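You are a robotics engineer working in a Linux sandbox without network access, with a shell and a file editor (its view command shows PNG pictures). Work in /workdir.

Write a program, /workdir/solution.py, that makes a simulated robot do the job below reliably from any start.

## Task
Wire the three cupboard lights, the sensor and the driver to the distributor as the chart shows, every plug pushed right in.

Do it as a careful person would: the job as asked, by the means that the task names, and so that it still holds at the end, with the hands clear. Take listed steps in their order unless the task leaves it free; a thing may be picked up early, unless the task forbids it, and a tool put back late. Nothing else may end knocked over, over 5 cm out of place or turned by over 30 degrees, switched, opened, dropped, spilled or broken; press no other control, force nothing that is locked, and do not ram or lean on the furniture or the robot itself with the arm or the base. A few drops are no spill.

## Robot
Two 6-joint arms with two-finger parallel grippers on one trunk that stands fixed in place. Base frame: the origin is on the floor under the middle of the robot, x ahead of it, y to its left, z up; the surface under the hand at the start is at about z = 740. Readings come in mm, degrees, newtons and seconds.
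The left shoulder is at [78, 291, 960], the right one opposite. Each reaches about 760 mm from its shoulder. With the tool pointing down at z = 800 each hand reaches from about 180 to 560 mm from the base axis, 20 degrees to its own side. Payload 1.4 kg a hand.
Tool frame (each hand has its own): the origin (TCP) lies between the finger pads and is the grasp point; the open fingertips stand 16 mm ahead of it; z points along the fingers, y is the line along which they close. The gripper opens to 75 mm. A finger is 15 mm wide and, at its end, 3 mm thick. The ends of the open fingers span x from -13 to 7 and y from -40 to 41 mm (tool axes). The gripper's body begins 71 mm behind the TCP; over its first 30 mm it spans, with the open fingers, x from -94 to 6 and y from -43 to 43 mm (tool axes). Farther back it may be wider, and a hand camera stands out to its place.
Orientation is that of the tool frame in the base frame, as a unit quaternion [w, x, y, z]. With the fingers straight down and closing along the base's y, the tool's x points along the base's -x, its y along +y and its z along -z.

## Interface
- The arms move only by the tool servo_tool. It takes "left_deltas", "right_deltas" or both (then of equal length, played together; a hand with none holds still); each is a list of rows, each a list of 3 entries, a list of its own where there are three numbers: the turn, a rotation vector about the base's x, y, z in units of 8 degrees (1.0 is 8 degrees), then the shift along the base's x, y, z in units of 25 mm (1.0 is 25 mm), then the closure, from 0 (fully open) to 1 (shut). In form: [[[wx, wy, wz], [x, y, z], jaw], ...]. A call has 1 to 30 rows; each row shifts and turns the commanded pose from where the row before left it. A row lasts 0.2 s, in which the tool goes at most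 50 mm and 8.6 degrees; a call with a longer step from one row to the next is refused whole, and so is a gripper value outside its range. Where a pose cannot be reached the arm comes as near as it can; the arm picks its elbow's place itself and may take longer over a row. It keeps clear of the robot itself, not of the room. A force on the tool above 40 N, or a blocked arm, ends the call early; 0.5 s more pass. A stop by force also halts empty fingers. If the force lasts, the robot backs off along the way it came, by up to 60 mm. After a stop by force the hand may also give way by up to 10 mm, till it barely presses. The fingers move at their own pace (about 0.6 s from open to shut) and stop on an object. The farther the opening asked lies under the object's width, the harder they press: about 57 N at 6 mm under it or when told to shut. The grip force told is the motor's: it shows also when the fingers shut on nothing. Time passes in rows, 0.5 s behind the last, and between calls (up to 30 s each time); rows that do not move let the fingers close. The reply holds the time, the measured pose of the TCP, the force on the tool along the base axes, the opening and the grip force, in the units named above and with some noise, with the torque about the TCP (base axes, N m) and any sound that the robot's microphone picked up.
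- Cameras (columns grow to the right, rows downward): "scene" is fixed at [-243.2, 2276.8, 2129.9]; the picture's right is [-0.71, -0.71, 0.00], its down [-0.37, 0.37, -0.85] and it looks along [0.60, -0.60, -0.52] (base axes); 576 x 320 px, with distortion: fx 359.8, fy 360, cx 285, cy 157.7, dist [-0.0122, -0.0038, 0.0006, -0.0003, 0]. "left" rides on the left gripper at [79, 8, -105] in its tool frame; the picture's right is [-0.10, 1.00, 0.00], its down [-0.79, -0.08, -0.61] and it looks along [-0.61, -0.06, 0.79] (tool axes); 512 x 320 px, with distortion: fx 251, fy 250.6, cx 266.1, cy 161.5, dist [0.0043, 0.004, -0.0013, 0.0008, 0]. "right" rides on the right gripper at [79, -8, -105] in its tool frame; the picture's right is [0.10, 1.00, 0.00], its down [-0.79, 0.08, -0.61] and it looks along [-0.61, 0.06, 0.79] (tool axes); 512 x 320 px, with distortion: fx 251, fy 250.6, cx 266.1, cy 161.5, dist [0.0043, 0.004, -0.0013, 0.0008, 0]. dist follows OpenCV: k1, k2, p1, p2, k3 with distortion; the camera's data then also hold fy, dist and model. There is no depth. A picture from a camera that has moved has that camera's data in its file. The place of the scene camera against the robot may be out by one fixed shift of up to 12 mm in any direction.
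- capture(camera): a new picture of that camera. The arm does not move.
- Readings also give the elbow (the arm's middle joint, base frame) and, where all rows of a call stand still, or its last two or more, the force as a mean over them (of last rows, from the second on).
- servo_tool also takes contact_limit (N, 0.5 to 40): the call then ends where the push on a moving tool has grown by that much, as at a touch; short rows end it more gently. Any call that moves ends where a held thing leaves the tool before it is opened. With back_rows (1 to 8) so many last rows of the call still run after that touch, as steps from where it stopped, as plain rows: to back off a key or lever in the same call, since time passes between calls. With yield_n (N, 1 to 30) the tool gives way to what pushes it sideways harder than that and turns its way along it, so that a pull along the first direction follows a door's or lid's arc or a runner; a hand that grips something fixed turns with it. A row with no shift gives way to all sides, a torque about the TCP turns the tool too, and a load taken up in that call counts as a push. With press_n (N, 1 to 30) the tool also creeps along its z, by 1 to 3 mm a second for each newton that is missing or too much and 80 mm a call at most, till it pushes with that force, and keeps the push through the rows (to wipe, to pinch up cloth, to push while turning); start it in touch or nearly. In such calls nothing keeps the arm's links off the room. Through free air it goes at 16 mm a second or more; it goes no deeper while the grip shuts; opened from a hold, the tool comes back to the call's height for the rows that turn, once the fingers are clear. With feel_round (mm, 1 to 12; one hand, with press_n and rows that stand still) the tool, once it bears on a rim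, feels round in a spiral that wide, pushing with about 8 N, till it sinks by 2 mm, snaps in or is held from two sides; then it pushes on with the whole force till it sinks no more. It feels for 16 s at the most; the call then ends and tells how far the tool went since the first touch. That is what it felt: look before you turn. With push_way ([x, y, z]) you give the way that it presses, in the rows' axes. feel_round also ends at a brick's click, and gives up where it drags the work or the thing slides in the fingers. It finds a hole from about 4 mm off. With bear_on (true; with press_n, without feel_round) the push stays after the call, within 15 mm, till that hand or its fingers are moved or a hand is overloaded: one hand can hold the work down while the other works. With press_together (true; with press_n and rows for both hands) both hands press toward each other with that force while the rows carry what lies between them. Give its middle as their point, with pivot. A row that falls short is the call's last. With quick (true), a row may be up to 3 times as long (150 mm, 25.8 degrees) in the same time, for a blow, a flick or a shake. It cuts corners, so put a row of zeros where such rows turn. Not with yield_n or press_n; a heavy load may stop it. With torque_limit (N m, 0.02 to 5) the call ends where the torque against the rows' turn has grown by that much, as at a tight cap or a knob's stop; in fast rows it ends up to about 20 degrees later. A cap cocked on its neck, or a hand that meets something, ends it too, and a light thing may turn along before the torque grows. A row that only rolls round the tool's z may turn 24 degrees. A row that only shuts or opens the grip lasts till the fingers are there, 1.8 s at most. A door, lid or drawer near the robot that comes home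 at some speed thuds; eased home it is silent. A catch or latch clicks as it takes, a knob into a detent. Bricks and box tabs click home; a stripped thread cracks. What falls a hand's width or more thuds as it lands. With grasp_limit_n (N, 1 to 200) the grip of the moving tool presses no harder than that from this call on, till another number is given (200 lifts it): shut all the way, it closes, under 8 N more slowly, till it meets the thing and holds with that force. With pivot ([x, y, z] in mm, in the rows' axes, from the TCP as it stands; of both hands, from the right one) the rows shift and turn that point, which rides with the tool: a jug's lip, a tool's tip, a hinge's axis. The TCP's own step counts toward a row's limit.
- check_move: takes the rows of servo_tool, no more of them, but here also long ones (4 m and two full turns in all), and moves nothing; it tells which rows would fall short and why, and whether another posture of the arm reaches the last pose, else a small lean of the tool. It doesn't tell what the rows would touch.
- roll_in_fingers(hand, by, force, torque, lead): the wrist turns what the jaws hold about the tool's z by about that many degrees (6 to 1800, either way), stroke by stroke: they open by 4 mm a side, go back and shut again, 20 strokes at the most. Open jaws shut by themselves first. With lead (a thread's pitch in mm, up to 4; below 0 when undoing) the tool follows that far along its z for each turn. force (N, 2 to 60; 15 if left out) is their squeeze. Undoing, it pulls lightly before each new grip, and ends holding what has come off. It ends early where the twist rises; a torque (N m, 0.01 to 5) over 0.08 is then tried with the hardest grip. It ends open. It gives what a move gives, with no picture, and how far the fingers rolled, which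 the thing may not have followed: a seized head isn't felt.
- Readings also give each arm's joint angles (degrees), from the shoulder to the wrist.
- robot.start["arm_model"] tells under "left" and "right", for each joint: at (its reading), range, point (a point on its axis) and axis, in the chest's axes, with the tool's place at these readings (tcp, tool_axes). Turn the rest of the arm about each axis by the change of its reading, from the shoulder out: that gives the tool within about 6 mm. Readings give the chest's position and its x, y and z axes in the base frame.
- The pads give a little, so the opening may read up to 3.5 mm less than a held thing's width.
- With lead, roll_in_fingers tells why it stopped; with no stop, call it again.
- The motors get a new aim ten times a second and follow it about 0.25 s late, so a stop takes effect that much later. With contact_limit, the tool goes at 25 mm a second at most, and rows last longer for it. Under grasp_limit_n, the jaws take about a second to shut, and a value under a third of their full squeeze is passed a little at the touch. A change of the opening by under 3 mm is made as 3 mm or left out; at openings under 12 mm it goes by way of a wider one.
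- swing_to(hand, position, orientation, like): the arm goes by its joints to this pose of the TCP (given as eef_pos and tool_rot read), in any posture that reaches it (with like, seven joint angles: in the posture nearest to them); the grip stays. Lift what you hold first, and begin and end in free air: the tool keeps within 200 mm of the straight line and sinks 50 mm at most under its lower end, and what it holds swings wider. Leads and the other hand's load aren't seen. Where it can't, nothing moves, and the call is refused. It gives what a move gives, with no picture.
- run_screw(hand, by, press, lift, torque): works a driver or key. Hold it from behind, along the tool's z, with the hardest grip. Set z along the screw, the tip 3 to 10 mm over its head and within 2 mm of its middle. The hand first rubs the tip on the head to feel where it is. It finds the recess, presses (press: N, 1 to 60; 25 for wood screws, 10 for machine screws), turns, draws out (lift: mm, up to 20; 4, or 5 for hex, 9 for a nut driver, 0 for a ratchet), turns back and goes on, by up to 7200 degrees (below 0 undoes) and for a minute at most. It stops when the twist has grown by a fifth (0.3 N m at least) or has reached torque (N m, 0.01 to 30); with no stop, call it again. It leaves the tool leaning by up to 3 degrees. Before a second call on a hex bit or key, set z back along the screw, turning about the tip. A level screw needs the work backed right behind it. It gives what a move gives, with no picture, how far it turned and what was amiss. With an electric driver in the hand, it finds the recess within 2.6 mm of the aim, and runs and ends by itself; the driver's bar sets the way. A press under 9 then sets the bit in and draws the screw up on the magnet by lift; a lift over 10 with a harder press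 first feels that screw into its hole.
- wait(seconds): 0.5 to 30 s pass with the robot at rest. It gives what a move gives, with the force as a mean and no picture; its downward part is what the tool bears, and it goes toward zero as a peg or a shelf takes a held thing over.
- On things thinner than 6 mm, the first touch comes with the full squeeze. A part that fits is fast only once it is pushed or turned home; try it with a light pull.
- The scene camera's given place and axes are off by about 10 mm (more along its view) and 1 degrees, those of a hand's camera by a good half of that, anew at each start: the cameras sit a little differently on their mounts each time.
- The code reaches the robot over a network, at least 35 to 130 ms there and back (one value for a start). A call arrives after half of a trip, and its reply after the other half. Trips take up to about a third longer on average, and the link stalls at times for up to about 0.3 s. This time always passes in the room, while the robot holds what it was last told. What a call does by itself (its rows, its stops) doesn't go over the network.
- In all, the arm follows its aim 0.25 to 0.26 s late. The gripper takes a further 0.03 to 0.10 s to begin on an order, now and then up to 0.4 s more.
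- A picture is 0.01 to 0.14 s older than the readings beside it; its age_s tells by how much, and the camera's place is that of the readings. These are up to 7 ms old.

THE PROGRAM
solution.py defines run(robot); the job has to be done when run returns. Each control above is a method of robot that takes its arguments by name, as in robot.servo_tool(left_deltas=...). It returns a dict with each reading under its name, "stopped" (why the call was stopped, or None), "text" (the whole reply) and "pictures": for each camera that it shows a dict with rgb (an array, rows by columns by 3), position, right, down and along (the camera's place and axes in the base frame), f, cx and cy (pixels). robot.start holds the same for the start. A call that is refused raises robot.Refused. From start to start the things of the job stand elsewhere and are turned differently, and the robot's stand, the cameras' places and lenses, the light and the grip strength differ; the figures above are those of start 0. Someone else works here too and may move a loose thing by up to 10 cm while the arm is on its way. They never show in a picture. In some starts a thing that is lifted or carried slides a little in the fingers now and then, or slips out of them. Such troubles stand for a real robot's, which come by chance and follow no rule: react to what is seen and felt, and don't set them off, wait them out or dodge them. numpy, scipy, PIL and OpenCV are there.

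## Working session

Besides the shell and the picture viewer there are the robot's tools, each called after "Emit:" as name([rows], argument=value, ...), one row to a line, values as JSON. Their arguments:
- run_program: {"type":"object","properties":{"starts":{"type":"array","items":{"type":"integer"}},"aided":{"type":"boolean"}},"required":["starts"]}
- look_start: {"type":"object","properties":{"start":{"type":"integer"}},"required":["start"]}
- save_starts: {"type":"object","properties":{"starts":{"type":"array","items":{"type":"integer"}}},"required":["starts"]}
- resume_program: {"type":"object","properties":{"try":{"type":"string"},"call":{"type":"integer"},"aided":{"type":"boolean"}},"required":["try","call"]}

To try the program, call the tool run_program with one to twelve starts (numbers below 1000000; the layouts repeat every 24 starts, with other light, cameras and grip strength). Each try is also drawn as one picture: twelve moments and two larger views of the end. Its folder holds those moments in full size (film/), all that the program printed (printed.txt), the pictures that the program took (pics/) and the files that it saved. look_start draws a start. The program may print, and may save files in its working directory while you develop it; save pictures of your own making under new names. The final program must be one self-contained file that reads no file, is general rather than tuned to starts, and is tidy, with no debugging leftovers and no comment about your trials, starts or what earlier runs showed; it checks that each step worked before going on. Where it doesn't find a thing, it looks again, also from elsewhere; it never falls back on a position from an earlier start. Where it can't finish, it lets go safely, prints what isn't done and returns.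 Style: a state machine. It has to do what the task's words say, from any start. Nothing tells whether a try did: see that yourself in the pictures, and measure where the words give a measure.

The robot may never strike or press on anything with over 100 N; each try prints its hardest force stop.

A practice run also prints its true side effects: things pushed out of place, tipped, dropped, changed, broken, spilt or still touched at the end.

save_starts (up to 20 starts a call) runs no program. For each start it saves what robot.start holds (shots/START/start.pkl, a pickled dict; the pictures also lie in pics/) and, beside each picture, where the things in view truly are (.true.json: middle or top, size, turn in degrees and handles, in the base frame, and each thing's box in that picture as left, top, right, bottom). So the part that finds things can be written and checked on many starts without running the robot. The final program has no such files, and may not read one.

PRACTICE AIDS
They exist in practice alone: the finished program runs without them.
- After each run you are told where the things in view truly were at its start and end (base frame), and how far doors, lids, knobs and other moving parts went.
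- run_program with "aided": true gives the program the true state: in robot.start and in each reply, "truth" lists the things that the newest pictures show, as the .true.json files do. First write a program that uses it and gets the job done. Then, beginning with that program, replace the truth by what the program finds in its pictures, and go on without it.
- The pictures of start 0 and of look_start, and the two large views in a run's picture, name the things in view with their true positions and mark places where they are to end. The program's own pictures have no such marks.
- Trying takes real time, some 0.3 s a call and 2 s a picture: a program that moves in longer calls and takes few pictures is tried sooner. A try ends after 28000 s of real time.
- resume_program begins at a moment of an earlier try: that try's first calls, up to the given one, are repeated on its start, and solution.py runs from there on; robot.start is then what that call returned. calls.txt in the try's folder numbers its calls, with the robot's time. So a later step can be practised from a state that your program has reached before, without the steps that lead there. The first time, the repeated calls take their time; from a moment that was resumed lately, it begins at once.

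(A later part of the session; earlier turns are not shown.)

```bash
cd /workdir && mkdir -p old && cp -r src old/src019 2>/dev/null; wc -l src/*.py dev/hooks.py && cat src/z_job.py
```

```text
   213 src/a_geometry.py
   156 src/b_arm.py
   194 src/c_calibration.py
   183 src/d_motion.py
   145 src/e_board.py
    73 src/f_chart.py
   225 src/g_leads.py
   198 src/h_plans.py
   122 src/i_wiring.py
   387 src/z_job.py
    73 dev/hooks.py
  1969 total
# ----------------------------------------------------------------------------------------------------------------
# The job
# ----------------------------------------------------------------------------------------------------------------

# Hand poses for the first look round, as (x, y on the arm's own side, z, heading to that side, tilt).
OVERVIEW = ((300, 330, 960, 0, -5), (330, 150, 980, 0, 10), (370, 220, 950, 0, 28), (380, 20, 950, -20, 22),
            (290, 60, 920, -30, 0))
SOCKETS = (*LAMPS, *TERMINALS.values())
LIFT, CARRY = 24.0, 52.0
FLEX = 0.35  # mm that the hand seems to advance for each newton that it pushes with
# Where to try the pin, as (left, up) from the socket; one that misses slides down the face.
PROBES = ((0.0, 0.5), (0.0, 4.5), (2.2, 3.5), (-2.2, 3.5), (0.0, 8.0))
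STEADY_PUSH, PUSHES = 10.0, (4.0, 7.0, 10.0, 13.0, 16.0, 19.0, 22.0, 25.0)  # N; above the steady one in pulses
SURE_PAIRING = 25.0
DETOUR = 5.0  # a direct plan that costs more than this is weighed against laying the plug down first
MOST_SETBACKS = 6


class State(enum.Enum):
    SURVEY = "find the board and calibrate the arms"
    CHART = "read the chart"
    SCAN = "find the loose plugs"
    CHOOSE = "choose the next plug"
    INSPECT = "look closely at the plug"
    ROLL = "roll the plug away from the board"
    PICK = "pick up the plug"
    LAY = "lay the plug down"
    INSERT = "plug it in"
    VERIFY = "check all sockets"
    RECOVER = "let go and get clear"
    FINISH = "withdraw"
    DONE = "done"


class Job:
    """The state machine: each state's method does its step, checks it and returns the next state."""

    def __init__(self, robot):
        self.rig = Rig(robot)
        self.arms = self.rig.arms
        self.views = [View(robot.start["pictures"][arm.hand], arm) for arm in self.arms]
        self.board = self.wiring = self.table = None
        self.step = self.end = self.plan = self.grip = None
        self.is_due = False
        self.setbacks = self.doubts = 0

    def run(self):
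        state = State.SURVEY
        while state is not State.DONE:
            note("==", state.name)  #DBG
            try:
                state = getattr(self, state.name.lower())()
            except Trouble as trouble:
                print(f"Could not {state.value}: {trouble}.")
                note("TROUBLE", state.name, trouble)  #DBG
                self.setbacks += 1
                state = (State.DONE if state is State.FINISH else State.FINISH if self.setbacks > MOST_SETBACKS + 2
                         else State.RECOVER)
        self.report()

    def report(self):
        if not self.wiring:
            print("Not done: nothing is wired.")
        elif self.wiring.loose():
            print("Not done: these plugs are not in:", ", ".join(end.colour for end in self.wiring.loose()) + ".")
        else:
            print("Done: all nine plugs are in.")

    # Looking

    def behold(self, ahead, left, height, swing, tilt, distance, arms=None):
        """A view of a place in the board's frame, by the arm on that side if it can, or None."""
        point = self.board.place(ahead, left, height)
        arms = arms or sorted(self.arms, key=lambda arm: -arm.side * point[1])
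        return self.rig.behold(arms, point, self.board.heading + swing, tilt, distance)

    def vary(self, spread):
        """An offset that differs after each setback, so that a second look comes from elsewhere."""
        return spread * math.sin(2.4 * (self.setbacks + self.doubts))

    def look_round(self, arm):
        """Views of the table with open fingers, from which the camera's mount is found."""
        arm.set_gap(FULL_GAP)
        views = []
        for x, y, z, heading, tilt in OVERVIEW:
            self.rig.reach(arm, vec(x + self.vary(20.0), arm.side * (y + self.vary(40.0)), z),
                           tool_axes(arm.side * heading + self.vary(12.0), tilt))
            views.append(self.rig.look(arm))
        groups = [views] + [list(group) for group in itertools.combinations(views, 2)]
        if arm.eye is arm.told_eye and not any(find_mount(arm, group) for group in groups):
            raise Trouble(f"the {arm.hand} fingertips do not stand out in the pictures")
        return views

    def survey(self):
        views = self.views[:2] + [view for arm in self.arms for view in self.look_round(arm)]
        survey = Survey(self.arms)
        for view in views:
            view.update()
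            survey.add(view)
        survey.fit()
        self.board, likeness = Board.find(views)
        note("board", self.board.origin, self.board.heading, likeness)  #DBG
        if likeness < 0.4:
            raise Trouble("the board is not in sight")
        for arm in self.arms[::-1]:
            arm.set_gap(0.0)
            sights = [(-65, left, SOCKET_HEIGHT, 0, 30, 183) for left in (260, 130, 0, -100)]
            sights += [(-120, -50, TABLE, -85, 20, 235), (-100, 80, TABLE, -50, 20, 235), (-95, 285, TABLE, 45, 20, 235),
                       (-120, 380, TABLE, 80, 20, 235), (-190, 300, TABLE, 0, 0, 235), (-150, 80, TABLE, 0, 0, 235)]
            for ahead, left, height, swing, tilt, distance in sights:
                view = self.behold(ahead, 30.0 + arm.side * left, height, arm.side * swing, tilt, distance, [arm])
                if view:
                    views.append(view)
                    survey.add(view)
        agreeing = survey.fit()
        sighted = self.board.refine(views, SOCKETS)
        note("survey", agreeing, sighted, *[arm.model for arm in self.arms])  #DBG
        if min(agreeing) < 150 or sighted < 8:
            raise Trouble("too few marks and sockets are seen")
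        self.views = views
        return State.CHART

    def chart(self):
        readings = []
        for arm in self.arms:
            arm.set_gap(FULL_GAP)
        for left, swing, tilt, distance in ((220, 0, 52, 450), (205, 10, 58, 400), (240, -10, 55, 420), (220, 20, 50, 470)):
            view = self.behold(195.0, left + self.vary(40.0), TABLE + 110.0, swing + self.vary(8.0), tilt, distance)
            reading = view and read_chart(view, self.board, self.views)
            note("chart", reading)  #DBG
            if reading and reading in readings:
                self.wiring = Wiring(self.board, reading)
                return State.SCAN
            readings.append(reading)
        raise Trouble("no two readings agree")

    def scan(self):
        spots = [(-65, 370), (-180, 370), (-180, 160), (-65, 160), (-65, -50), (-180, -50), (-180, -260), (-65, -260)]
        for arm in self.arms:
            arm.set_gap(0.0)
        views = [self.behold(ahead + self.vary(15.0), left + self.vary(35.0), TABLE, self.vary(15.0), 0.0, 235.0)
                 for ahead, left in (spots[::-1] if self.arms[0] in self.rig.parked else spots)]
        self.table = Scan([view for view in views if view], self.board)
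        self.wiring.update(self.table)
        return State.CHOOSE

    # Deciding

    def choose(self):
        if not self.wiring.loose():
            return State.VERIFY
        steps, margin = self.wiring.steps()
        note("margin", margin, self.wiring.misfit[np.triu_indices(6, 1)].round())  #DBG
        if (margin < SURE_PAIRING or not all(step.end.in_sight for step in steps)) and self.doubts < 2:
            self.doubts += 1
            return State.SCAN
        self.step = next((step for step in steps if self.wiring.is_in_the_way(step, steps[0])), steps[0])
        self.end, self.is_due = self.step.end, self.step is steps[0]
        if not self.end.in_sight:
            raise Trouble(f"a {self.end.colour} plug is not in sight")
        self.make_plan()
        return State.INSPECT

    def planner(self, plug):
        others = [end.plug for end in self.wiring.loose() if end is not self.end and end.in_sight]
        return Planner(self.arms, self.board, plug, self.step.socket, others, self.wiring.seated(), self.end.failures)

    def places(self, planner, stow):
        """Where the chosen plug could be laid down, given where the other end of its lead is."""
        other, arches = self.step.other, set(itertools.chain(*self.wiring.circuits)) - {self.step.socket}
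        if other is None or other.socket is not None:
            return planner.places(self.table, self.board.place(-45.0, self.step.other_socket, TABLE), True, arches, stow)
        return planner.places(self.table, other.plug.place(-HALF_LENGTH - TAIL) if other.in_sight else None, False, arches, stow)

    def make_plan(self, sure=True):
        end, planner = self.end, self.planner(self.end.plug)
        self.plan = cheapest([planner.direct(end.plug)] if self.is_due and sure else [])
        if self.plan.cost > DETOUR:
            grips, rolling = list(planner.grips()), cheapest(planner.rollings())
            detour = planner.detour(grips, self.places(planner, stow=end.colour != WHITE and not self.is_due))
            self.plan = detour if detour.cost + 1.0 < self.plan.cost else self.plan
            self.plan = rolling if not self.plan or rolling.cost < cheapest(grips).cost else self.plan
        if not self.plan:
            raise Trouble(f"no hand can take the {end.colour} plug")
        p, g = self.plan, self.plan.grip  #DBG
        note("plan", end.colour, self.board.local(end.plug.centre)[:2].round(), round(end.plug.heading), "to", self.step.socket, g.arm.hand, "cost", round(p.cost, 1), "z", g.tool[:, 2], "rev" * int(g.tool[1, 1] < 0), "ROLLING" * (g.hold is ROLLING), "along", round(g.hold.along), "roll", p.roll, "goal", p.goal and (self.board.local(p.goal.centre)[:2].round().tolist(), round(p.goal.heading)))  #DBG

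    def look_closely(self):
        """Renews the chosen plug's pose from a near view by the arm that is to handle it."""
        end, grip = self.end, self.plan.grip
        grip.arm.set_gap(OPEN_GAP)
        view = self.rig.behold([grip.arm], end.plug.centre, heading_of(grip.pose(end.plug)[1][:, 1]) - 90.0, 3.0, 205.0)
        if view:
            near = [plug for plug in Scan([view], self.board).plugs(end.colour, end.plug.centre, 45.0)
                    if plug.fit > 0.8 * LEAST_FIT[end.colour] and norm(plug.centre - end.plug.centre) < 30.0]
            note("inspect", [((p.centre - end.plug.centre) @ end.plug.axes, round(wrap(p.heading - end.plug.heading), 1), round(float(p.fit), 2), round(float(p.surety), 2)) for p in near])  #DBG
            if not near:
                raise Trouble(f"the {end.colour} plug is not where it was")
            end.see(min(near, key=lambda plug: norm(plug.centre - end.plug.centre) - 10.0 * plug.fit))

    def inspect(self):
        self.look_closely()
        self.make_plan(sure=self.end.plug.surety > 0.6 or self.end.handled > 2)
        return State.ROLL if self.plan.grip.hold is ROLLING else State.PICK

    # Handling

    def approach(self):
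        """Brings the fingertips right over the place where they are to meet the plug. Returns the pose at the plug."""
        rig, grip, plug = self.rig, self.plan.grip, self.end.plug
        tcp, tool = grip.pose(plug)
        self.end.failures[grip.hold] += 1
        grip.arm.set_gap(grip.hold.gap)
        rig.reach(grip.arm, tcp + 19.0 * UP, tool)
        rig.move(grip.arm, (tcp + 13.0 * UP, tool), speed=5.0)
        rig.settle(grip.arm, tcp + 13.0 * UP, tool, (1.8, 1.0, 2.5), plug.axes)
        return tcp, tool

    def roll(self):
        arm, away, before = self.plan.grip.arm, -self.board.axes[:, 0], self.end.plug.centre
        tcp, tool = self.approach()
        self.rig.move(arm, (tcp, tool), speed=3.0)
        note("pressed", self.board.local(arm.true_pose()[0]) - self.board.local(tcp), arm.force)  #DBG
        self.rig.move(arm, (tcp + 32.0 * away, tool), speed=4.0)
        self.rig.move(arm, (tcp + 32.0 * away + LIFT * UP, tool), speed=9.0)
        self.look_closely()
        if (self.end.plug.centre - before) @ away < 4.0:
            raise Trouble("it has stayed where it was")
        self.end.failures.clear()
        return State.CHOOSE

    def pick(self):
        rig, end, grip = self.rig, self.end, self.plan.grip
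        arm, plug = grip.arm, end.plug
        tcp, tool = self.approach()
        rig.move(arm, (tcp, tool), speed=3.5)
        note("down", (arm.true_pose()[0] - tcp) @ plug.axes, arm.force)  #DBG
        if arm.true_pose()[0][2] < tcp[2] + 6.0 or arm.force[2] < 3.0:
            rig.settle(arm, tcp, tool, (3.0, 2.0, 0.9), plug.axes, nudges=3)
        if arm.true_pose()[0][2] > tcp[2] + 3.5:
            raise Trouble("something lies under the fingers")
        rig.grip(arm, 0.0)
        at, rot = arm.true_pose()
        note("shut", (at - tcp) @ plug.axes, np.degrees(rotvec_of(rot @ tool.T)), arm.gap, arm.force)  #DBG
        if not grip.is_holding():
            raise Trouble("the fingers did not close on the plug alone")
        self.grip = grip.closed(at, rot, plug)
        self.lift()
        end.failures.clear()
        end.handled += 1
        return State.LAY if self.plan.goal else State.INSERT

    def lift(self):
        """Raises the held plug, drawing it back from under whatever may lie on its nose and away from the board."""
        arm, plug = self.grip.arm, self.grip.below(self.end.plug)
        at, rot = arm.true_pose()
        shift = -18.0 * level(plug.heading)
        shift -= max(0.0, self.board.local(plug.centre + shift)[0] + 35.0) * self.board.axes[:, 0]
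        shift *= arm.strain(at + shift + LIFT * UP, rot) < math.inf
        self.rig.tow(arm, (at + 0.2 * shift + 7.0 * UP, rot), (at + shift + LIFT * UP, rot), speed=9.0)
        self.grip.check()

    def put_down(self, grip, goal):
        arm = grip.arm
        tcp, tool = grip.pose(goal)
        at, rot = arm.true_pose()
        over = tcp + LIFT * UP - 25.0 * level(goal.heading)
        rise = min(norm(over - at) / 4.0, CARRY - LIFT) * UP
        self.rig.tow(arm, (at + rise, rot), (over + rise, tool), (over, tool), speed=15.0)
        grip.check()
        self.rig.move(arm, (tcp + 6.0 * UP, tool), (tcp - 0.5 * UP, tool), speed=6.0)
        self.end.plug = grip.below(self.end.plug)
        self.let_go(arm)

    def let_go(self, arm):
        self.grip = None
        self.rig.grip(arm, max(arm.gap, OPEN_GAP))
        at, rot = arm.true_pose()
        if at[2] < CRUISE:
            self.rig.move(arm, (vec(at[:2], CRUISE), rot), speed=14.0)

    def lay(self):
        self.put_down(self.grip, self.plan.goal)
        return State.CHOOSE if self.is_due else State.SCAN

    def line_up(self, out, left=0.0, up=0.0):
        """The hand's pose with the held plug so far out of its socket, and so far off the socket's axis."""
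        return self.grip.pose(seat(self.board, self.end.colour, self.step.socket + left, SOCKET_HEIGHT + up, out, self.plan.roll))

    def insert(self):
        rig, arm, pin = self.rig, self.grip.arm, PIN[self.end.colour]
        at, rot = arm.true_pose()
        rig.tow(arm, (at + (CARRY - LIFT) * UP, rot), self.line_up(60.0, 26.0 * arm.side, 28.0), speed=15.0)
        self.grip.check()
        rig.move(arm, self.line_up(32.0, 26.0 * arm.side, 16.0), speed=12.0)
        offset = self.socket_offset(rig.look(arm))
        rig.move(arm, self.line_up(pin + 16.0, offset[0], 12.0), self.line_up(pin + 8.0, *offset), speed=10.0)
        for probe in PROBES:
            rig.move(arm, self.line_up(pin + 2.5, *(offset + probe)), speed=3.0)
            rig.settle(arm, *self.line_up(pin + 2.5, *(offset + probe)), (1.8, 0.5, 0.5), self.board.axes,
                       self.grip.point(HALF_LENGTH + pin), nudges=8)
            self.grip.check()
            note("probe", probe)  #DBG
            if self.push(offset + probe):
                self.end.socket, self.doubts = self.step.socket, 0
                self.let_go(arm)
                return State.SCAN if self.wiring.loose() else State.VERIFY
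            rig.move(arm, self.line_up(pin + 14.0, *offset), speed=5.0)
        raise Trouble("the plug does not go home")

    def way_left(self, offset, force=0.0):
        """How far the held plug seems to be from home, as (out, left, up), while the hand pushes with this force."""
        (at, rot), (tcp, tool) = self.grip.arm.true_pose(), self.line_up(0.0, *offset)
        tip = self.grip.point(HALF_LENGTH + PIN[self.end.colour])
        return (at + rot @ tip - tcp - tool @ tip) @ self.board.axes * [-1, 1, 1] + [FLEX * force, 0, 0]

    def socket_offset(self, view):
        """How far (left, up) the open sockets near the plug's own are seen from where they are reckoned to be."""
        filled = [end.socket for end in self.wiring.ends]
        near = [left for left in SOCKETS if left not in filled and abs(left - self.step.socket) < 100.0]
        sightings = self.board.sightings(view, near, 4.0)
        note("offsets", [(left, (seen - [left, SOCKET_HEIGHT]).round(1)) for left, seen in sightings])  #DBG
        weights = [1.0 / (1.0 + abs(left - self.step.socket) / 30.0) for left, _ in sightings]
        return sum((weight * (seen - [left, SOCKET_HEIGHT]) for weight, (left, seen) in zip(weights, sightings)),
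                   np.zeros(2)) / (0.25 + sum(weights))

    def push(self, offset):
        """Feeds the pin into the socket and pushes ever harder until the plug snaps home. Tells whether it did."""
        rig, arm, pin = self.rig, self.grip.arm, PIN[self.end.colour]
        tcp, tool = self.line_up(0.0, *offset)
        tip, ahead = self.grip.point(HALF_LENGTH + pin), self.board.axes[:, 0]
        rig.heard, outs = "", []
        rig.move(arm, (tcp, tool), speed=2.0)
        note("  fed", self.way_left(offset, 1.5), arm.force)  #DBG
        for force in PUSHES:
            steady = min(force, STEADY_PUSH)
            aim, peak = [rig.loaded(arm, tool, tip, each * ahead) for each in (steady, force)]
            stopped = rig.ramp(arm, peak, peak, peak, aim, aim, aim) if force > steady else rig.ramp(arm, aim, aim)
            out, *aside = self.way_left(offset, 0.0 if stopped else steady)
            outs.append(out)
            note("  push", force, self.way_left(offset, steady), arm.force, rig.heard)  #DBG
            on_face = force > 5.0 and out > pin + 0.5 or force > 12.0 and out > max(pin - 2.5, outs[0] - 0.5)
            sliding = out > pin - 3.5 and norm(aside) > 4.0 + steady / 4.0
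            if "snap" in rig.heard or on_face or sliding or (stopped and "force" in stopped):
                break
        rig.ramp(arm, rig.loaded(arm, tool, tip, 0.0 * ahead), pace=4.0)
        note("  eased", self.way_left(offset), arm.force, arm.gap)  #DBG
        return "snap" in rig.heard

    def verify(self):
        for arm in self.arms:
            arm.set_gap(0.0)
        views = [self.behold(-30.0, left, SOCKET_HEIGHT, 0.0, 0.0, 190.0) for left in (-200, -40, 80, 250)]
        views += [self.behold(-15.0, left, SOCKET_HEIGHT, 0.0, -20.0, 190.0) for left in (250, 80, -40, -200)]
        self.table = Scan([view for view in views if view], self.board)
        note("tails", [round(float(self.table.tail(plug)), 2) for plug in self.wiring.seated()])  #DBG
        return State.FINISH

    def recover(self):
        grip, self.grip = self.grip, None
        if grip and grip.is_holding():
            self.lay_aside(grip)
        for arm in self.arms:
            if arm not in self.rig.parked:
                self.let_go(arm)
        if self.setbacks > MOST_SETBACKS:
            return State.FINISH
        return State.SCAN if self.wiring else State.CHART if len(self.views) > 2 else State.SURVEY

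    def lay_aside(self, grip):
        """Draws the held plug back from the board and lays it on a clear spot, unless it lies on the table already."""
        at, rot = grip.arm.true_pose()
        if (at + rot @ grip.point(0.0))[2] > TABLE + 12.0:
            back = min(LAID + 5.0 - self.board.local(grip.below(self.end.plug).centre)[0], 0.0)
            self.rig.follow(grip.arm, self.rig.path(grip.arm, [(at + back * self.board.axes[:, 0], rot)], 5.0))
            grip.check()
            planner = self.planner(grip.below(self.end.plug))
            self.put_down(grip, planner.detour([Plan(0.0, grip)], self.places(planner, stow=False)).goal or planner.plug)

    def finish(self):
        for arm in self.arms:
            self.rig.park(arm)
        return State.DONE


def run(robot):
    Job(robot).run()
```

```bash
cd /workdir && cat src/h_plans.py
```

```text
# ----------------------------------------------------------------------------------------------------------------
# Plans: how to take a plug, and where to lay it down first if no hand can bring it to its socket as it lies
# ----------------------------------------------------------------------------------------------------------------

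OPEN_GAP = 22.0
STOWED, LAID = -45.0, -68.0  # how far ahead a plug may be put down
ARCH = -140.0  # the cable of a seated plug hangs over the table up to here
# Where the fingertips may take a plug: how far along it, how high over the table, how wide open, at what cost.
Hold = collections.namedtuple("Hold", "along height gap cost")
BODY_HOLDS = (Hold(-3.0, 3.0, OPEN_GAP, 0.0), Hold(-7.0, 4.8, OPEN_GAP, 0.6), Hold(2.0, 4.8, OPEN_GAP, 0.8))
CABLE_HOLD = Hold(-35.0, 0.7, 15.0, 4.0)
ROLLING = Hold(0.0, 8.5, 0.0, 4.5)  # shut fingertips bear on the plug and roll it off the plate
CAMERA_BOX = np.array(list(itertools.product((63.0, 95.0), (-26.0, 26.0), (-121.0, -89.0))))


@functools.lru_cache(maxsize=None)
def hand_points(gap):
    """Points all over the fingers, the gripper's body and the camera, in the tool frame."""
    return np.array([a + part * (b - a) for piece in finger_slices(gap) + [CAMERA_BOX]
                     for a, b in itertools.combinations(piece, 2) for part in (0.0, 0.15, 0.35, 0.65, 1.0)])


def seat(board, colour, left, height=SOCKET_HEIGHT, out=0.0, roll=0.0):
    """A plug in line with a socket, so far out of it."""
    return Plug(colour, board.place(-HALF_LENGTH - out, left, height), frame(board.heading, 0.0, roll))


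class Grip:
    """A way to hold a plug: the pose of an arm's tool in the plug's frame."""

    def __init__(self, arm, tcp, tool, hold):
        self.arm, self.tcp, self.tool, self.hold = arm, tcp, tool, hold

    @classmethod
    def astride(cls, arm, tool, hold, side=0.0):
        """The grip with the fingertips on both sides of a lying plug."""
        tips = np.array([(x, y * hold.gap, FINGERTIP[2]) for x in (FINGER[0][1], FINGER_BACK) for y in (-0.5, 0.5)]) @ tool.T
        return cls(arm, vec(hold.along, side, hold.height - HALF_WIDTH) - vec(tips.mean(0)[:2], tips[:, 2].min()), tool, hold)

    def closed(self, tcp, tool, plug):
        """The grip that comes of shutting the fingers in this pose, which centre and straighten the plug."""
        ahead = plug.axes[:, 0] @ tool * [1, 0, 1]
        ahead, side = ahead / norm(ahead), vec(0, np.sign(self.tool[1, 1]), 0)
        axes = np.array([ahead, side, np.cross(ahead, side)])
        return Grip(self.arm, axes @ ((tcp - plug.centre) @ tool * [1, 0, 1]), axes, self.hold)

    def is_holding(self):
        """Whether the fingers stand as far apart as the thing that they are to hold is thick."""
        return 1.0 < self.arm.gap < 9.0 if self.hold is CABLE_HOLD else 10.5 < self.arm.gap < 13.6

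    def check(self):
        if not self.is_holding():
            raise Trouble("the plug has slipped out")

    def pose(self, plug):
        return plug.place(*self.tcp), plug.axes @ self.tool

    def point(self, along):
        """A point on the plug's axis in the tool frame."""
        return (vec(along, 0, 0) - self.tcp) @ self.tool

    def below(self, plug):
        """The plug in the hand as it would lie on the table straight below."""
        tcp, tool = self.arm.true_pose()
        return Plug(plug.colour, vec((tcp + tool @ self.point(0.0))[:2], TABLE + HALF_WIDTH),
                    frame(heading_of(tool @ self.tool[0])), plug.fit, plug.surety)


class Plan:
    """Take a plug with a grip, then lay it down as goal shows or, with no goal, plug it in leaning by roll."""

    def __init__(self, cost, grip, roll=0.0, goal=None):
        self.cost, self.grip, self.roll, self.goal = cost, grip, roll, goal

    def __bool__(self):
        return bool(self.cost < math.inf)


def cheapest(plans):
    return min(plans, key=lambda plan: plan.cost, default=Plan(math.inf, None))


def distance(points, plug, below=0.0):
    """How near these points come to a plug, or to the space that reaches so far below it."""
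    along, left, up = ((points - plug.centre) @ plug.axes).T
    return np.maximum.reduce([along - HALF_LENGTH - 2.0, -along - HALF_LENGTH - 5.0, np.abs(left) - HALF_WIDTH,
                              up - HALF_WIDTH, -up - HALF_WIDTH - below]).min()


class Planner:
    """Finds plans for one plug among the other plugs, loose and seated. It shuns the holds that have failed."""

    def __init__(self, arms, board, plug, socket, loose, seated, failures):
        self.arms, self.board, self.plug, self.socket = arms, board, plug, socket
        self.loose, self.seated = loose, seated
        self.costs = {hold: hold.cost + 2.5 * failures[hold] for hold in (*BODY_HOLDS, CABLE_HOLD, ROLLING)}
        self.entries = {hold: list(self.ways_in(hold)) for hold in BODY_HOLDS}

    def strain(self, grip, plug):
        """A cost for holding a plug in this pose; infinite where the arm or the room does not allow it."""
        tcp, tool = grip.pose(plug)
        local = hand_points(round(grip.hold.gap))
        points = tcp + local @ tool.T
        margin = 0.04 * (FINGERTIP[2] - local[:, 2])
        if (self.board.clearance(points) < margin).any() or any(distance(points, p, 35.0) < 1.5 for p in self.seated):
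            return math.inf
        crowding = sum(np.interp(distance(points, other), (0.0, 2.0, 5.0), (15.0, 2.5, 0.0)) for other in self.loose)
        return grip.arm.strain(tcp, tool) + crowding

    def ways_in(self, hold):
        """The grips, with the hand's lean, in which an arm can push the plug into its socket."""
        for arm, tilt in itertools.product(self.arms, (30, 22, 38)):
            grip = Grip.astride(arm, tool_axes(0.0, tilt), hold)
            for roll in (0, -12, 12, -24, 24):
                cost = max(self.strain(grip, seat(self.board, self.plug.colour, self.socket, out=out, roll=roll))
                           for out in (0.0, 35.0))
                if cost < math.inf:
                    yield Plan(cost + abs(roll) / 10.0 + abs(tilt - 30) / 20.0, grip, roll)
                if cost < 1.2:
                    break

    def direct(self, plug, holds=BODY_HOLDS):
        """The best plan that takes a plug from this pose straight to the socket."""
        return cheapest(Plan(way.cost + self.costs[hold] + self.strain(way.grip, plug), way.grip, way.roll)
                        for hold in holds for way in self.entries[hold])

    def grips(self):
        """The grips that can lift the plug, whichever way round, as plans without a goal."""
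        for hold, arm, spin in itertools.product((*BODY_HOLDS, CABLE_HOLD), self.arms, (0, 180)):
            for tilt, roll in itertools.product((10, -10, 30, 42), (0, -14, 14)):
                grip = Grip.astride(arm, tool_axes(spin, tilt, roll), hold)
                yield Plan(self.costs[hold] + abs(tilt - 10) / 30.0 + abs(roll) / 10.0 + self.strain(grip, self.plug), grip)

    def rollings(self):
        """For a plug that lies by the plate: the ways to set the fingertips on it, leaning away from the board."""
        board, plug = self.board, self.plug
        if on_table(board.local(plug.centre), 25.0):
            return
        for arm, way, tilt in itertools.product(self.arms, (-90.0, 90.0), (0, 20)):
            grip = Grip.astride(arm, plug.axes.T @ tool_axes(board.heading + way, tilt, -math.copysign(15.0, way)), ROLLING)
            grip.tcp -= board.axes[:, 0] @ plug.axes
            yield Plan(self.costs[ROLLING] + tilt / 30.0 + self.strain(grip, plug), grip)

    def places(self, scan, anchor, taut, arches, stow):
        """Poses to lay the plug down in, each with a cost for the cable's bend, its pull and what lies there.

        The arches are the sockets of other leads. To stow the plug is to lay it close before its own socket.
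        """
        board, plug = self.board, self.plug
        grid = board.plan(0.0, TABLE_LEFT, TABLE + 3.0, (130, 475), 2.0)
        clutter = np.clip(scan.picture(grid)[0].max(2) - 0.25, 0.0, 1.0)
        footprint = np.meshgrid(np.arange(-24.0, 30.0, 3.0), np.arange(-18.0, 19.0, 3.0))
        needed = wrap(board.heading - plug.heading)
        for angle in [0.0, *np.copysign(np.arange(20.0, abs(needed) + 10.0, 15.0), needed)]:
            chord = 110.0 * np.sinc(angle / 360.0)
            natural = plug.centre - 110.0 * level(plug.heading) + chord * level(plug.heading + angle / 2)
            middle = board.place(STOWED - 1.0, self.socket, plug.centre[2]) if stow else natural
            bend = abs(needed - angle) / 40.0 if stow else abs(angle) / 60.0
            for shift in itertools.product(np.arange(-7, 8) * (10.0 if stow else 20.0), repeat=2):
                goal = Plug(plug.colour, middle + board.axes @ vec(shift, 0.0), frame(plug.heading + angle))
                local = board.local(goal.centre)
                stretch = -math.inf if anchor is None else norm(goal.place(-HALF_LENGTH - TAIL - 25.0) - anchor) + 25.0
                stretch -= CABLE[plug.colour]
                if local[0] < (STOWED if stow else LAID) and on_table(local, 40.0) and not (taut and stretch > -25.0):
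                    rows, columns = grid.cell(goal.place(*footprint))
                    covered = (local[0] > ARCH) * sum(max(60.0 - abs(local[1] - left), 0.0) for left in arches) / 8.0
                    yield (norm(shift) / 35.0 + bend + covered + max(stretch, 0.0) / 60.0
                           + 40.0 * lookup(clutter, columns, rows).mean()
                           + 5.0 * any(norm(other.centre - goal.centre) < 40.0 for other in self.loose)), goal

    def detour(self, plans, places):
        """A plan that lays the plug where it can go on to its socket, or else on the way to such a place."""
        plans = sorted(filter(None, plans), key=lambda plan: plan.cost)
        plans = [plan for arm, way in itertools.product(self.arms, (-1, 1)) for plan in
                 [each for each in plans if each.grip.arm is arm and way * each.grip.tool[1, 1] > 0][:3]]
        closed = [plan.grip.closed(*plan.grip.pose(self.plug), self.plug) for plan in plans]

        def carry(cost, goal):
            return cheapest(Plan(cost + plan.cost + self.strain(grip, goal), plan.grip, goal=goal)
                            for plan, grip in zip(plans, closed))

        best, least = cheapest([]), cheapest(plans).cost
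        places = sorted(places, key=lambda place: place[0])
        for cost, goal in places:
            if cost + least >= best.cost - 1.0:
                break
            plan = carry(cost, goal)
            if plan.cost < best.cost:
                spring = math.copysign(5.0 + abs(wrap(goal.heading - self.plug.heading)) / 6.0, wrap(goal.heading - self.board.heading))
                plan.cost += max(self.direct(Plug(goal.colour, goal.centre, frame(goal.heading + angle)), BODY_HOLDS[:1]).cost
                                 for angle in (0.0, spring))
                best = cheapest([best, plan])
        if best:
            return best
        stage = self.board.place(-110.0, self.socket)
        places = [(0.3 * cost + norm(goal.centre - stage) / 40.0 + abs(wrap(goal.heading - self.board.heading)) / 20.0, goal)
                  for cost, goal in places if norm(goal.centre - self.plug.centre) > 30.0]
        return next(filter(None, (carry(*place) for place in sorted(places, key=lambda place: place[0]))), best)
```

```bash
cd /workdir && cat src/d_motion.py
```

```text
# ----------------------------------------------------------------------------------------------------------------
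# Motion: straight paths, and the joints' friction taken out by feed-forward and by closing the loop
# ----------------------------------------------------------------------------------------------------------------

FRICTION = vec(0.22, 0.65, 0.52, 0.45, 0.36, 0.33)
STICKINESS = vec(0.12, 0.17, 0.28, 0.22, 0.13, 0.15)
STIFFNESS = vec(80.0, 80.0, 80.0, 10.0, 10.0, 10.0)  # N m per radian
MOST_ROWS, ROW_TURN = 30, 7.0
CRUISE = TABLE + 90.0
SNAG = 14.0  # N
GAZE = vec(-0.39, 0.0, 0.92)  # in the tool frame: where the camera sees past the fingers


class Trouble(Exception):
    """A step did not work out."""


class Rig:
    """Moves the arms and takes their pictures."""

    def __init__(self, robot):
        self.robot = robot
        self.arms = [Arm(robot.start, hand) for hand in HANDS]
        self.parked, self.heard = set(), ""

    @staticmethod
    def rows_between(arm, start, end, shift, angle):
        """How many rows of so long a shift or so wide an angle lead from one posture to another."""
        (a, a_tool), (b, b_tool) = arm.chain.forward(start)[:2], arm.chain.forward(end)[:2]
        return max(norm(b - a) / shift, math.degrees(norm(rotvec_of(b_tool @ a_tool.T))) / angle, 1e-6)

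    def play(self, arm, aims, **limits):
        """Commands these motor angles, one to a row. Returns why the rows ended early, if they did."""
        steps = zip(np.vstack([arm.aim, aims]), aims)
        aims = [q for a, b in steps for q in np.linspace(a, b, 2 + int(self.rows_between(arm, a, b, 46.0, 8.2)))[1:]]
        for first in range(0, len(aims), MOST_ROWS):
            part = np.vstack([arm.aim, aims[first:first + MOST_ROWS]])
            poses = [arm.chain.forward(q)[:2] for q in part]
            rows = [[(np.degrees(rotvec_of(tool @ last_tool.T)) / 8.0).tolist(), ((tcp - last) / 25.0).tolist(), arm.jaw]
                    for (last, last_tool), (tcp, tool) in zip(poses, poses[1:])]
            try:
                reply = self.robot.servo_tool(**{arm.hand + "_deltas": rows}, **limits)
            except self.robot.Refused as refusal:
                raise Trouble(f"a move was refused: {refusal}") from refusal
            arm.aim = part[-1]
            for each in self.arms:
                each.read(reply)
            self.heard += str(reply.get("heard") or "")
            stopped = reply["stopped"] or ("out of reach" if "out of reach" in reply["text"] else None)
            if stopped and "the measured one" in stopped:
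                arm.aim = arm.q.copy()
            elif stopped:
                line = np.vstack([np.linspace(a, b, 20) for a, b in zip(part, part[1:])])
                arm.aim = line[norm(line - arm.q, 1).argmin()]
            if stopped:
                return stopped
        return None

    def path(self, arm, poses, speed):
        """Motor angles, a row apart, that lead on straight lines by way of these poses of the tool to the last one."""
        knots, rows = [arm.q], [0.0]
        for number, (tcp, tool) in enumerate(poses, 1):
            start, (goal, miss) = knots[-1], arm.solve(tcp, tool)
            if miss > (3.0 if number == len(poses) else 30.0):
                raise Trouble(f"the {arm.hand} hand cannot reach {np.round(tcp).tolist()}")
            origin = arm.true_pose(start)[0]
            for part in np.linspace(0, 1, 2 + int(norm(tcp - origin) / 25 + np.abs(goal - start).max() / 12))[1:]:
                q = start + part * (goal - start)
                at, rot = origin + part * (tcp - origin), arm.true_pose(q)[1]
                straight, miss = arm.solve(at, rot, q)
                if part < 1.0 and arm.evasion(straight).any():
                    straight, miss = arm.solve(at + arm.evasion(straight), rot, q)
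                knots.append(straight if miss < 1.0 else q)
                rows.append(rows[-1] + self.rows_between(arm, *knots[-2:], speed, ROW_TURN))
        pace = np.cumsum([0.5] + [1.0] * math.ceil(rows[-1] - 1.3) + [0.55, 0.25])
        return np.transpose([np.interp(pace / pace[-1] * rows[-1], rows, joint) for joint in np.transpose(knots)])

    def follow(self, arm, path, **limits):
        """Plays a path with each joint's aim ahead of it by that joint's friction."""
        way, aims = np.clip((arm.aim - arm.q) / FRICTION, -1, 1), []
        for before, q in zip(np.vstack([arm.q, path]), path):
            way = np.clip(way + (q - before) / 0.06, -1, 1)
            aims.append(q + FRICTION * way)
        stopped = self.play(arm, aims, **limits)
        if not stopped:
            drift = arm.aim - arm.q - FRICTION * way
            arm.aim = arm.aim - drift * (0.2 if np.abs(drift).max() < 1.2 else 1.0)
        return stopped

    def move(self, arm, *poses, speed=38.0):
        """Goes through these poses of the tool, in free air."""
        stopped = self.follow(arm, self.path(arm, poses, speed))
        if stopped:
            raise Trouble(f"the {arm.hand} arm was stopped: {stopped}")

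    def tow(self, arm, *poses, speed):
        """Goes through these poses among the leads, and back the way it came if one of them holds the hand."""
        path, done, halts = self.path(arm, poses, speed), 0, 0
        while self.follow(arm, path[done:], contact_limit=SNAG):
            reached = norm(path - arm.q, 1).argmin()
            done, halts = reached, halts + 1 if reached <= done + 1 else 1
            note("   halt", done, len(path), arm.force)  #DBG
            if halts > 1:
                self.follow(arm, path[done::-1])
                raise Trouble(f"a lead holds the {arm.hand} hand back")

    def settle(self, arm, tcp, tool, tolerance, axes, tip=FINGERTIP, nudges=10):
        """Nudges the joints that promise most until a point of the tool is in place, along the given axes."""
        scale = np.diag(1.0 / vec(tolerance)) @ axes.T
        for attempt in range(nudges + 1):
            at, rot = arm.true_pose()
            points, joints = arm.chain.forward(arm.q)[2:]
            error = vec(scale @ (tcp + tool @ tip - at - rot @ tip), np.degrees(rotvec_of(tool @ rot.T)) / 2.5)
            note("   settle", attempt, error.round(1))  #DBG
            if norm(error) < 1.0 + 0.06 * attempt or attempt == nudges:
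                return norm(error) < 2.0
            effect = np.vstack([scale @ np.radians(np.cross(joints, at + rot @ tip - points)).T, joints.T / 2.5])
            plans = []
            for used in itertools.product((0.0, 1.0), repeat=6):
                part = effect * used
                step = np.linalg.solve(part.T @ part + 0.05 * np.eye(6), part.T @ error)
                plans.append((3.0 * norm(error - part @ step) ** 2 + norm(part * STICKINESS) ** 2, step))
            step = min(plans[1:], key=lambda plan: plan[0])[1]
            way, lag = np.sign(step) * (np.abs(step) > 0.01), arm.aim - arm.q
            lag = np.where(way, way * np.maximum(0.8 * FRICTION, way * lag), np.clip(lag, -FRICTION / 2, FRICTION / 2))
            aim = arm.q + step + lag
            if self.play(arm, np.linspace(arm.aim, aim, 3 + int(np.abs(step).max()))[1:]):
                return False

    def loaded(self, arm, tool, tip, force):
        """The motor angles that hold a point of the tool where it is, in these axes and against this force."""
        at, rot = arm.true_pose()
        q = arm.solve(at + (rot - tool) @ tip, tool, arm.q)[0]
        at, rot, points, axes = arm.chain.forward(q)
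        return q + np.degrees(np.cross(axes, (at + rot @ tip - points) / 1000.0) @ force / STIFFNESS)

    def ramp(self, arm, *aims, pace=2.5):
        """Leads the motors' aims evenly through these angles, by so many degrees a row at the most."""
        rows = [arm.aim]
        for aim in aims:
            rows += list(np.linspace(rows[-1], aim, 2 + int(np.abs(aim - rows[-1]).max() / pace))[1:])
        return self.play(arm, rows[1:])

    def grip(self, arm, gap):
        """Opens or shuts the fingers where they are."""
        arm.set_gap(gap)
        self.play(arm, [arm.aim] * 3)

    def travel(self, arm, tcp, tool):
        """Goes to a pose by way of the cruising height."""
        at, rot = arm.true_pose()
        over = vec(tcp[:2], max(tcp[2], CRUISE))
        way = [(vec(at[:2], CRUISE), rot)] if at[2] < CRUISE - 10.0 else []
        self.parked.discard(arm)
        self.move(arm, *way, (over, tool))
        if tcp[2] < CRUISE:
            self.move(arm, (tcp, tool), speed=20.0)

    def park(self, arm):
        if arm not in self.parked:
            self.travel(arm, vec(230.0, 430.0 * arm.side, 1000.0), tool_axes(30.0 * arm.side))
            self.parked.add(arm)

    def reach(self, arm, tcp, tool):
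        """Goes to a pose after the other arm has made room."""
        self.park(self.arms[1 - self.arms.index(arm)])
        self.travel(arm, tcp, tool)

    def look(self, arm):
        picture = self.robot.capture(camera=arm.hand)["pictures"][arm.hand]
        arm.read_picture(picture)
        return View(picture, arm)

    def behold(self, arms, point, heading, tilt, distance):
        """A view of a point from as near to this direction as one of the arms gets, or None."""
        for swing, lean in sorted(itertools.product((0, -20, 20, -45, 45), (0, 12, -10, 25, 40)), key=norm):
            tool = tool_axes(heading + swing, tilt + lean)
            for arm in arms:
                tcp = point - tool @ (arm.eye + distance * GAZE)
                if tcp[2] > BOX_TOP + 25.0 and arm.strain(tcp, tool) < math.inf:
                    self.reach(arm, tcp, tool)
                    return self.look(arm)
        return None
```

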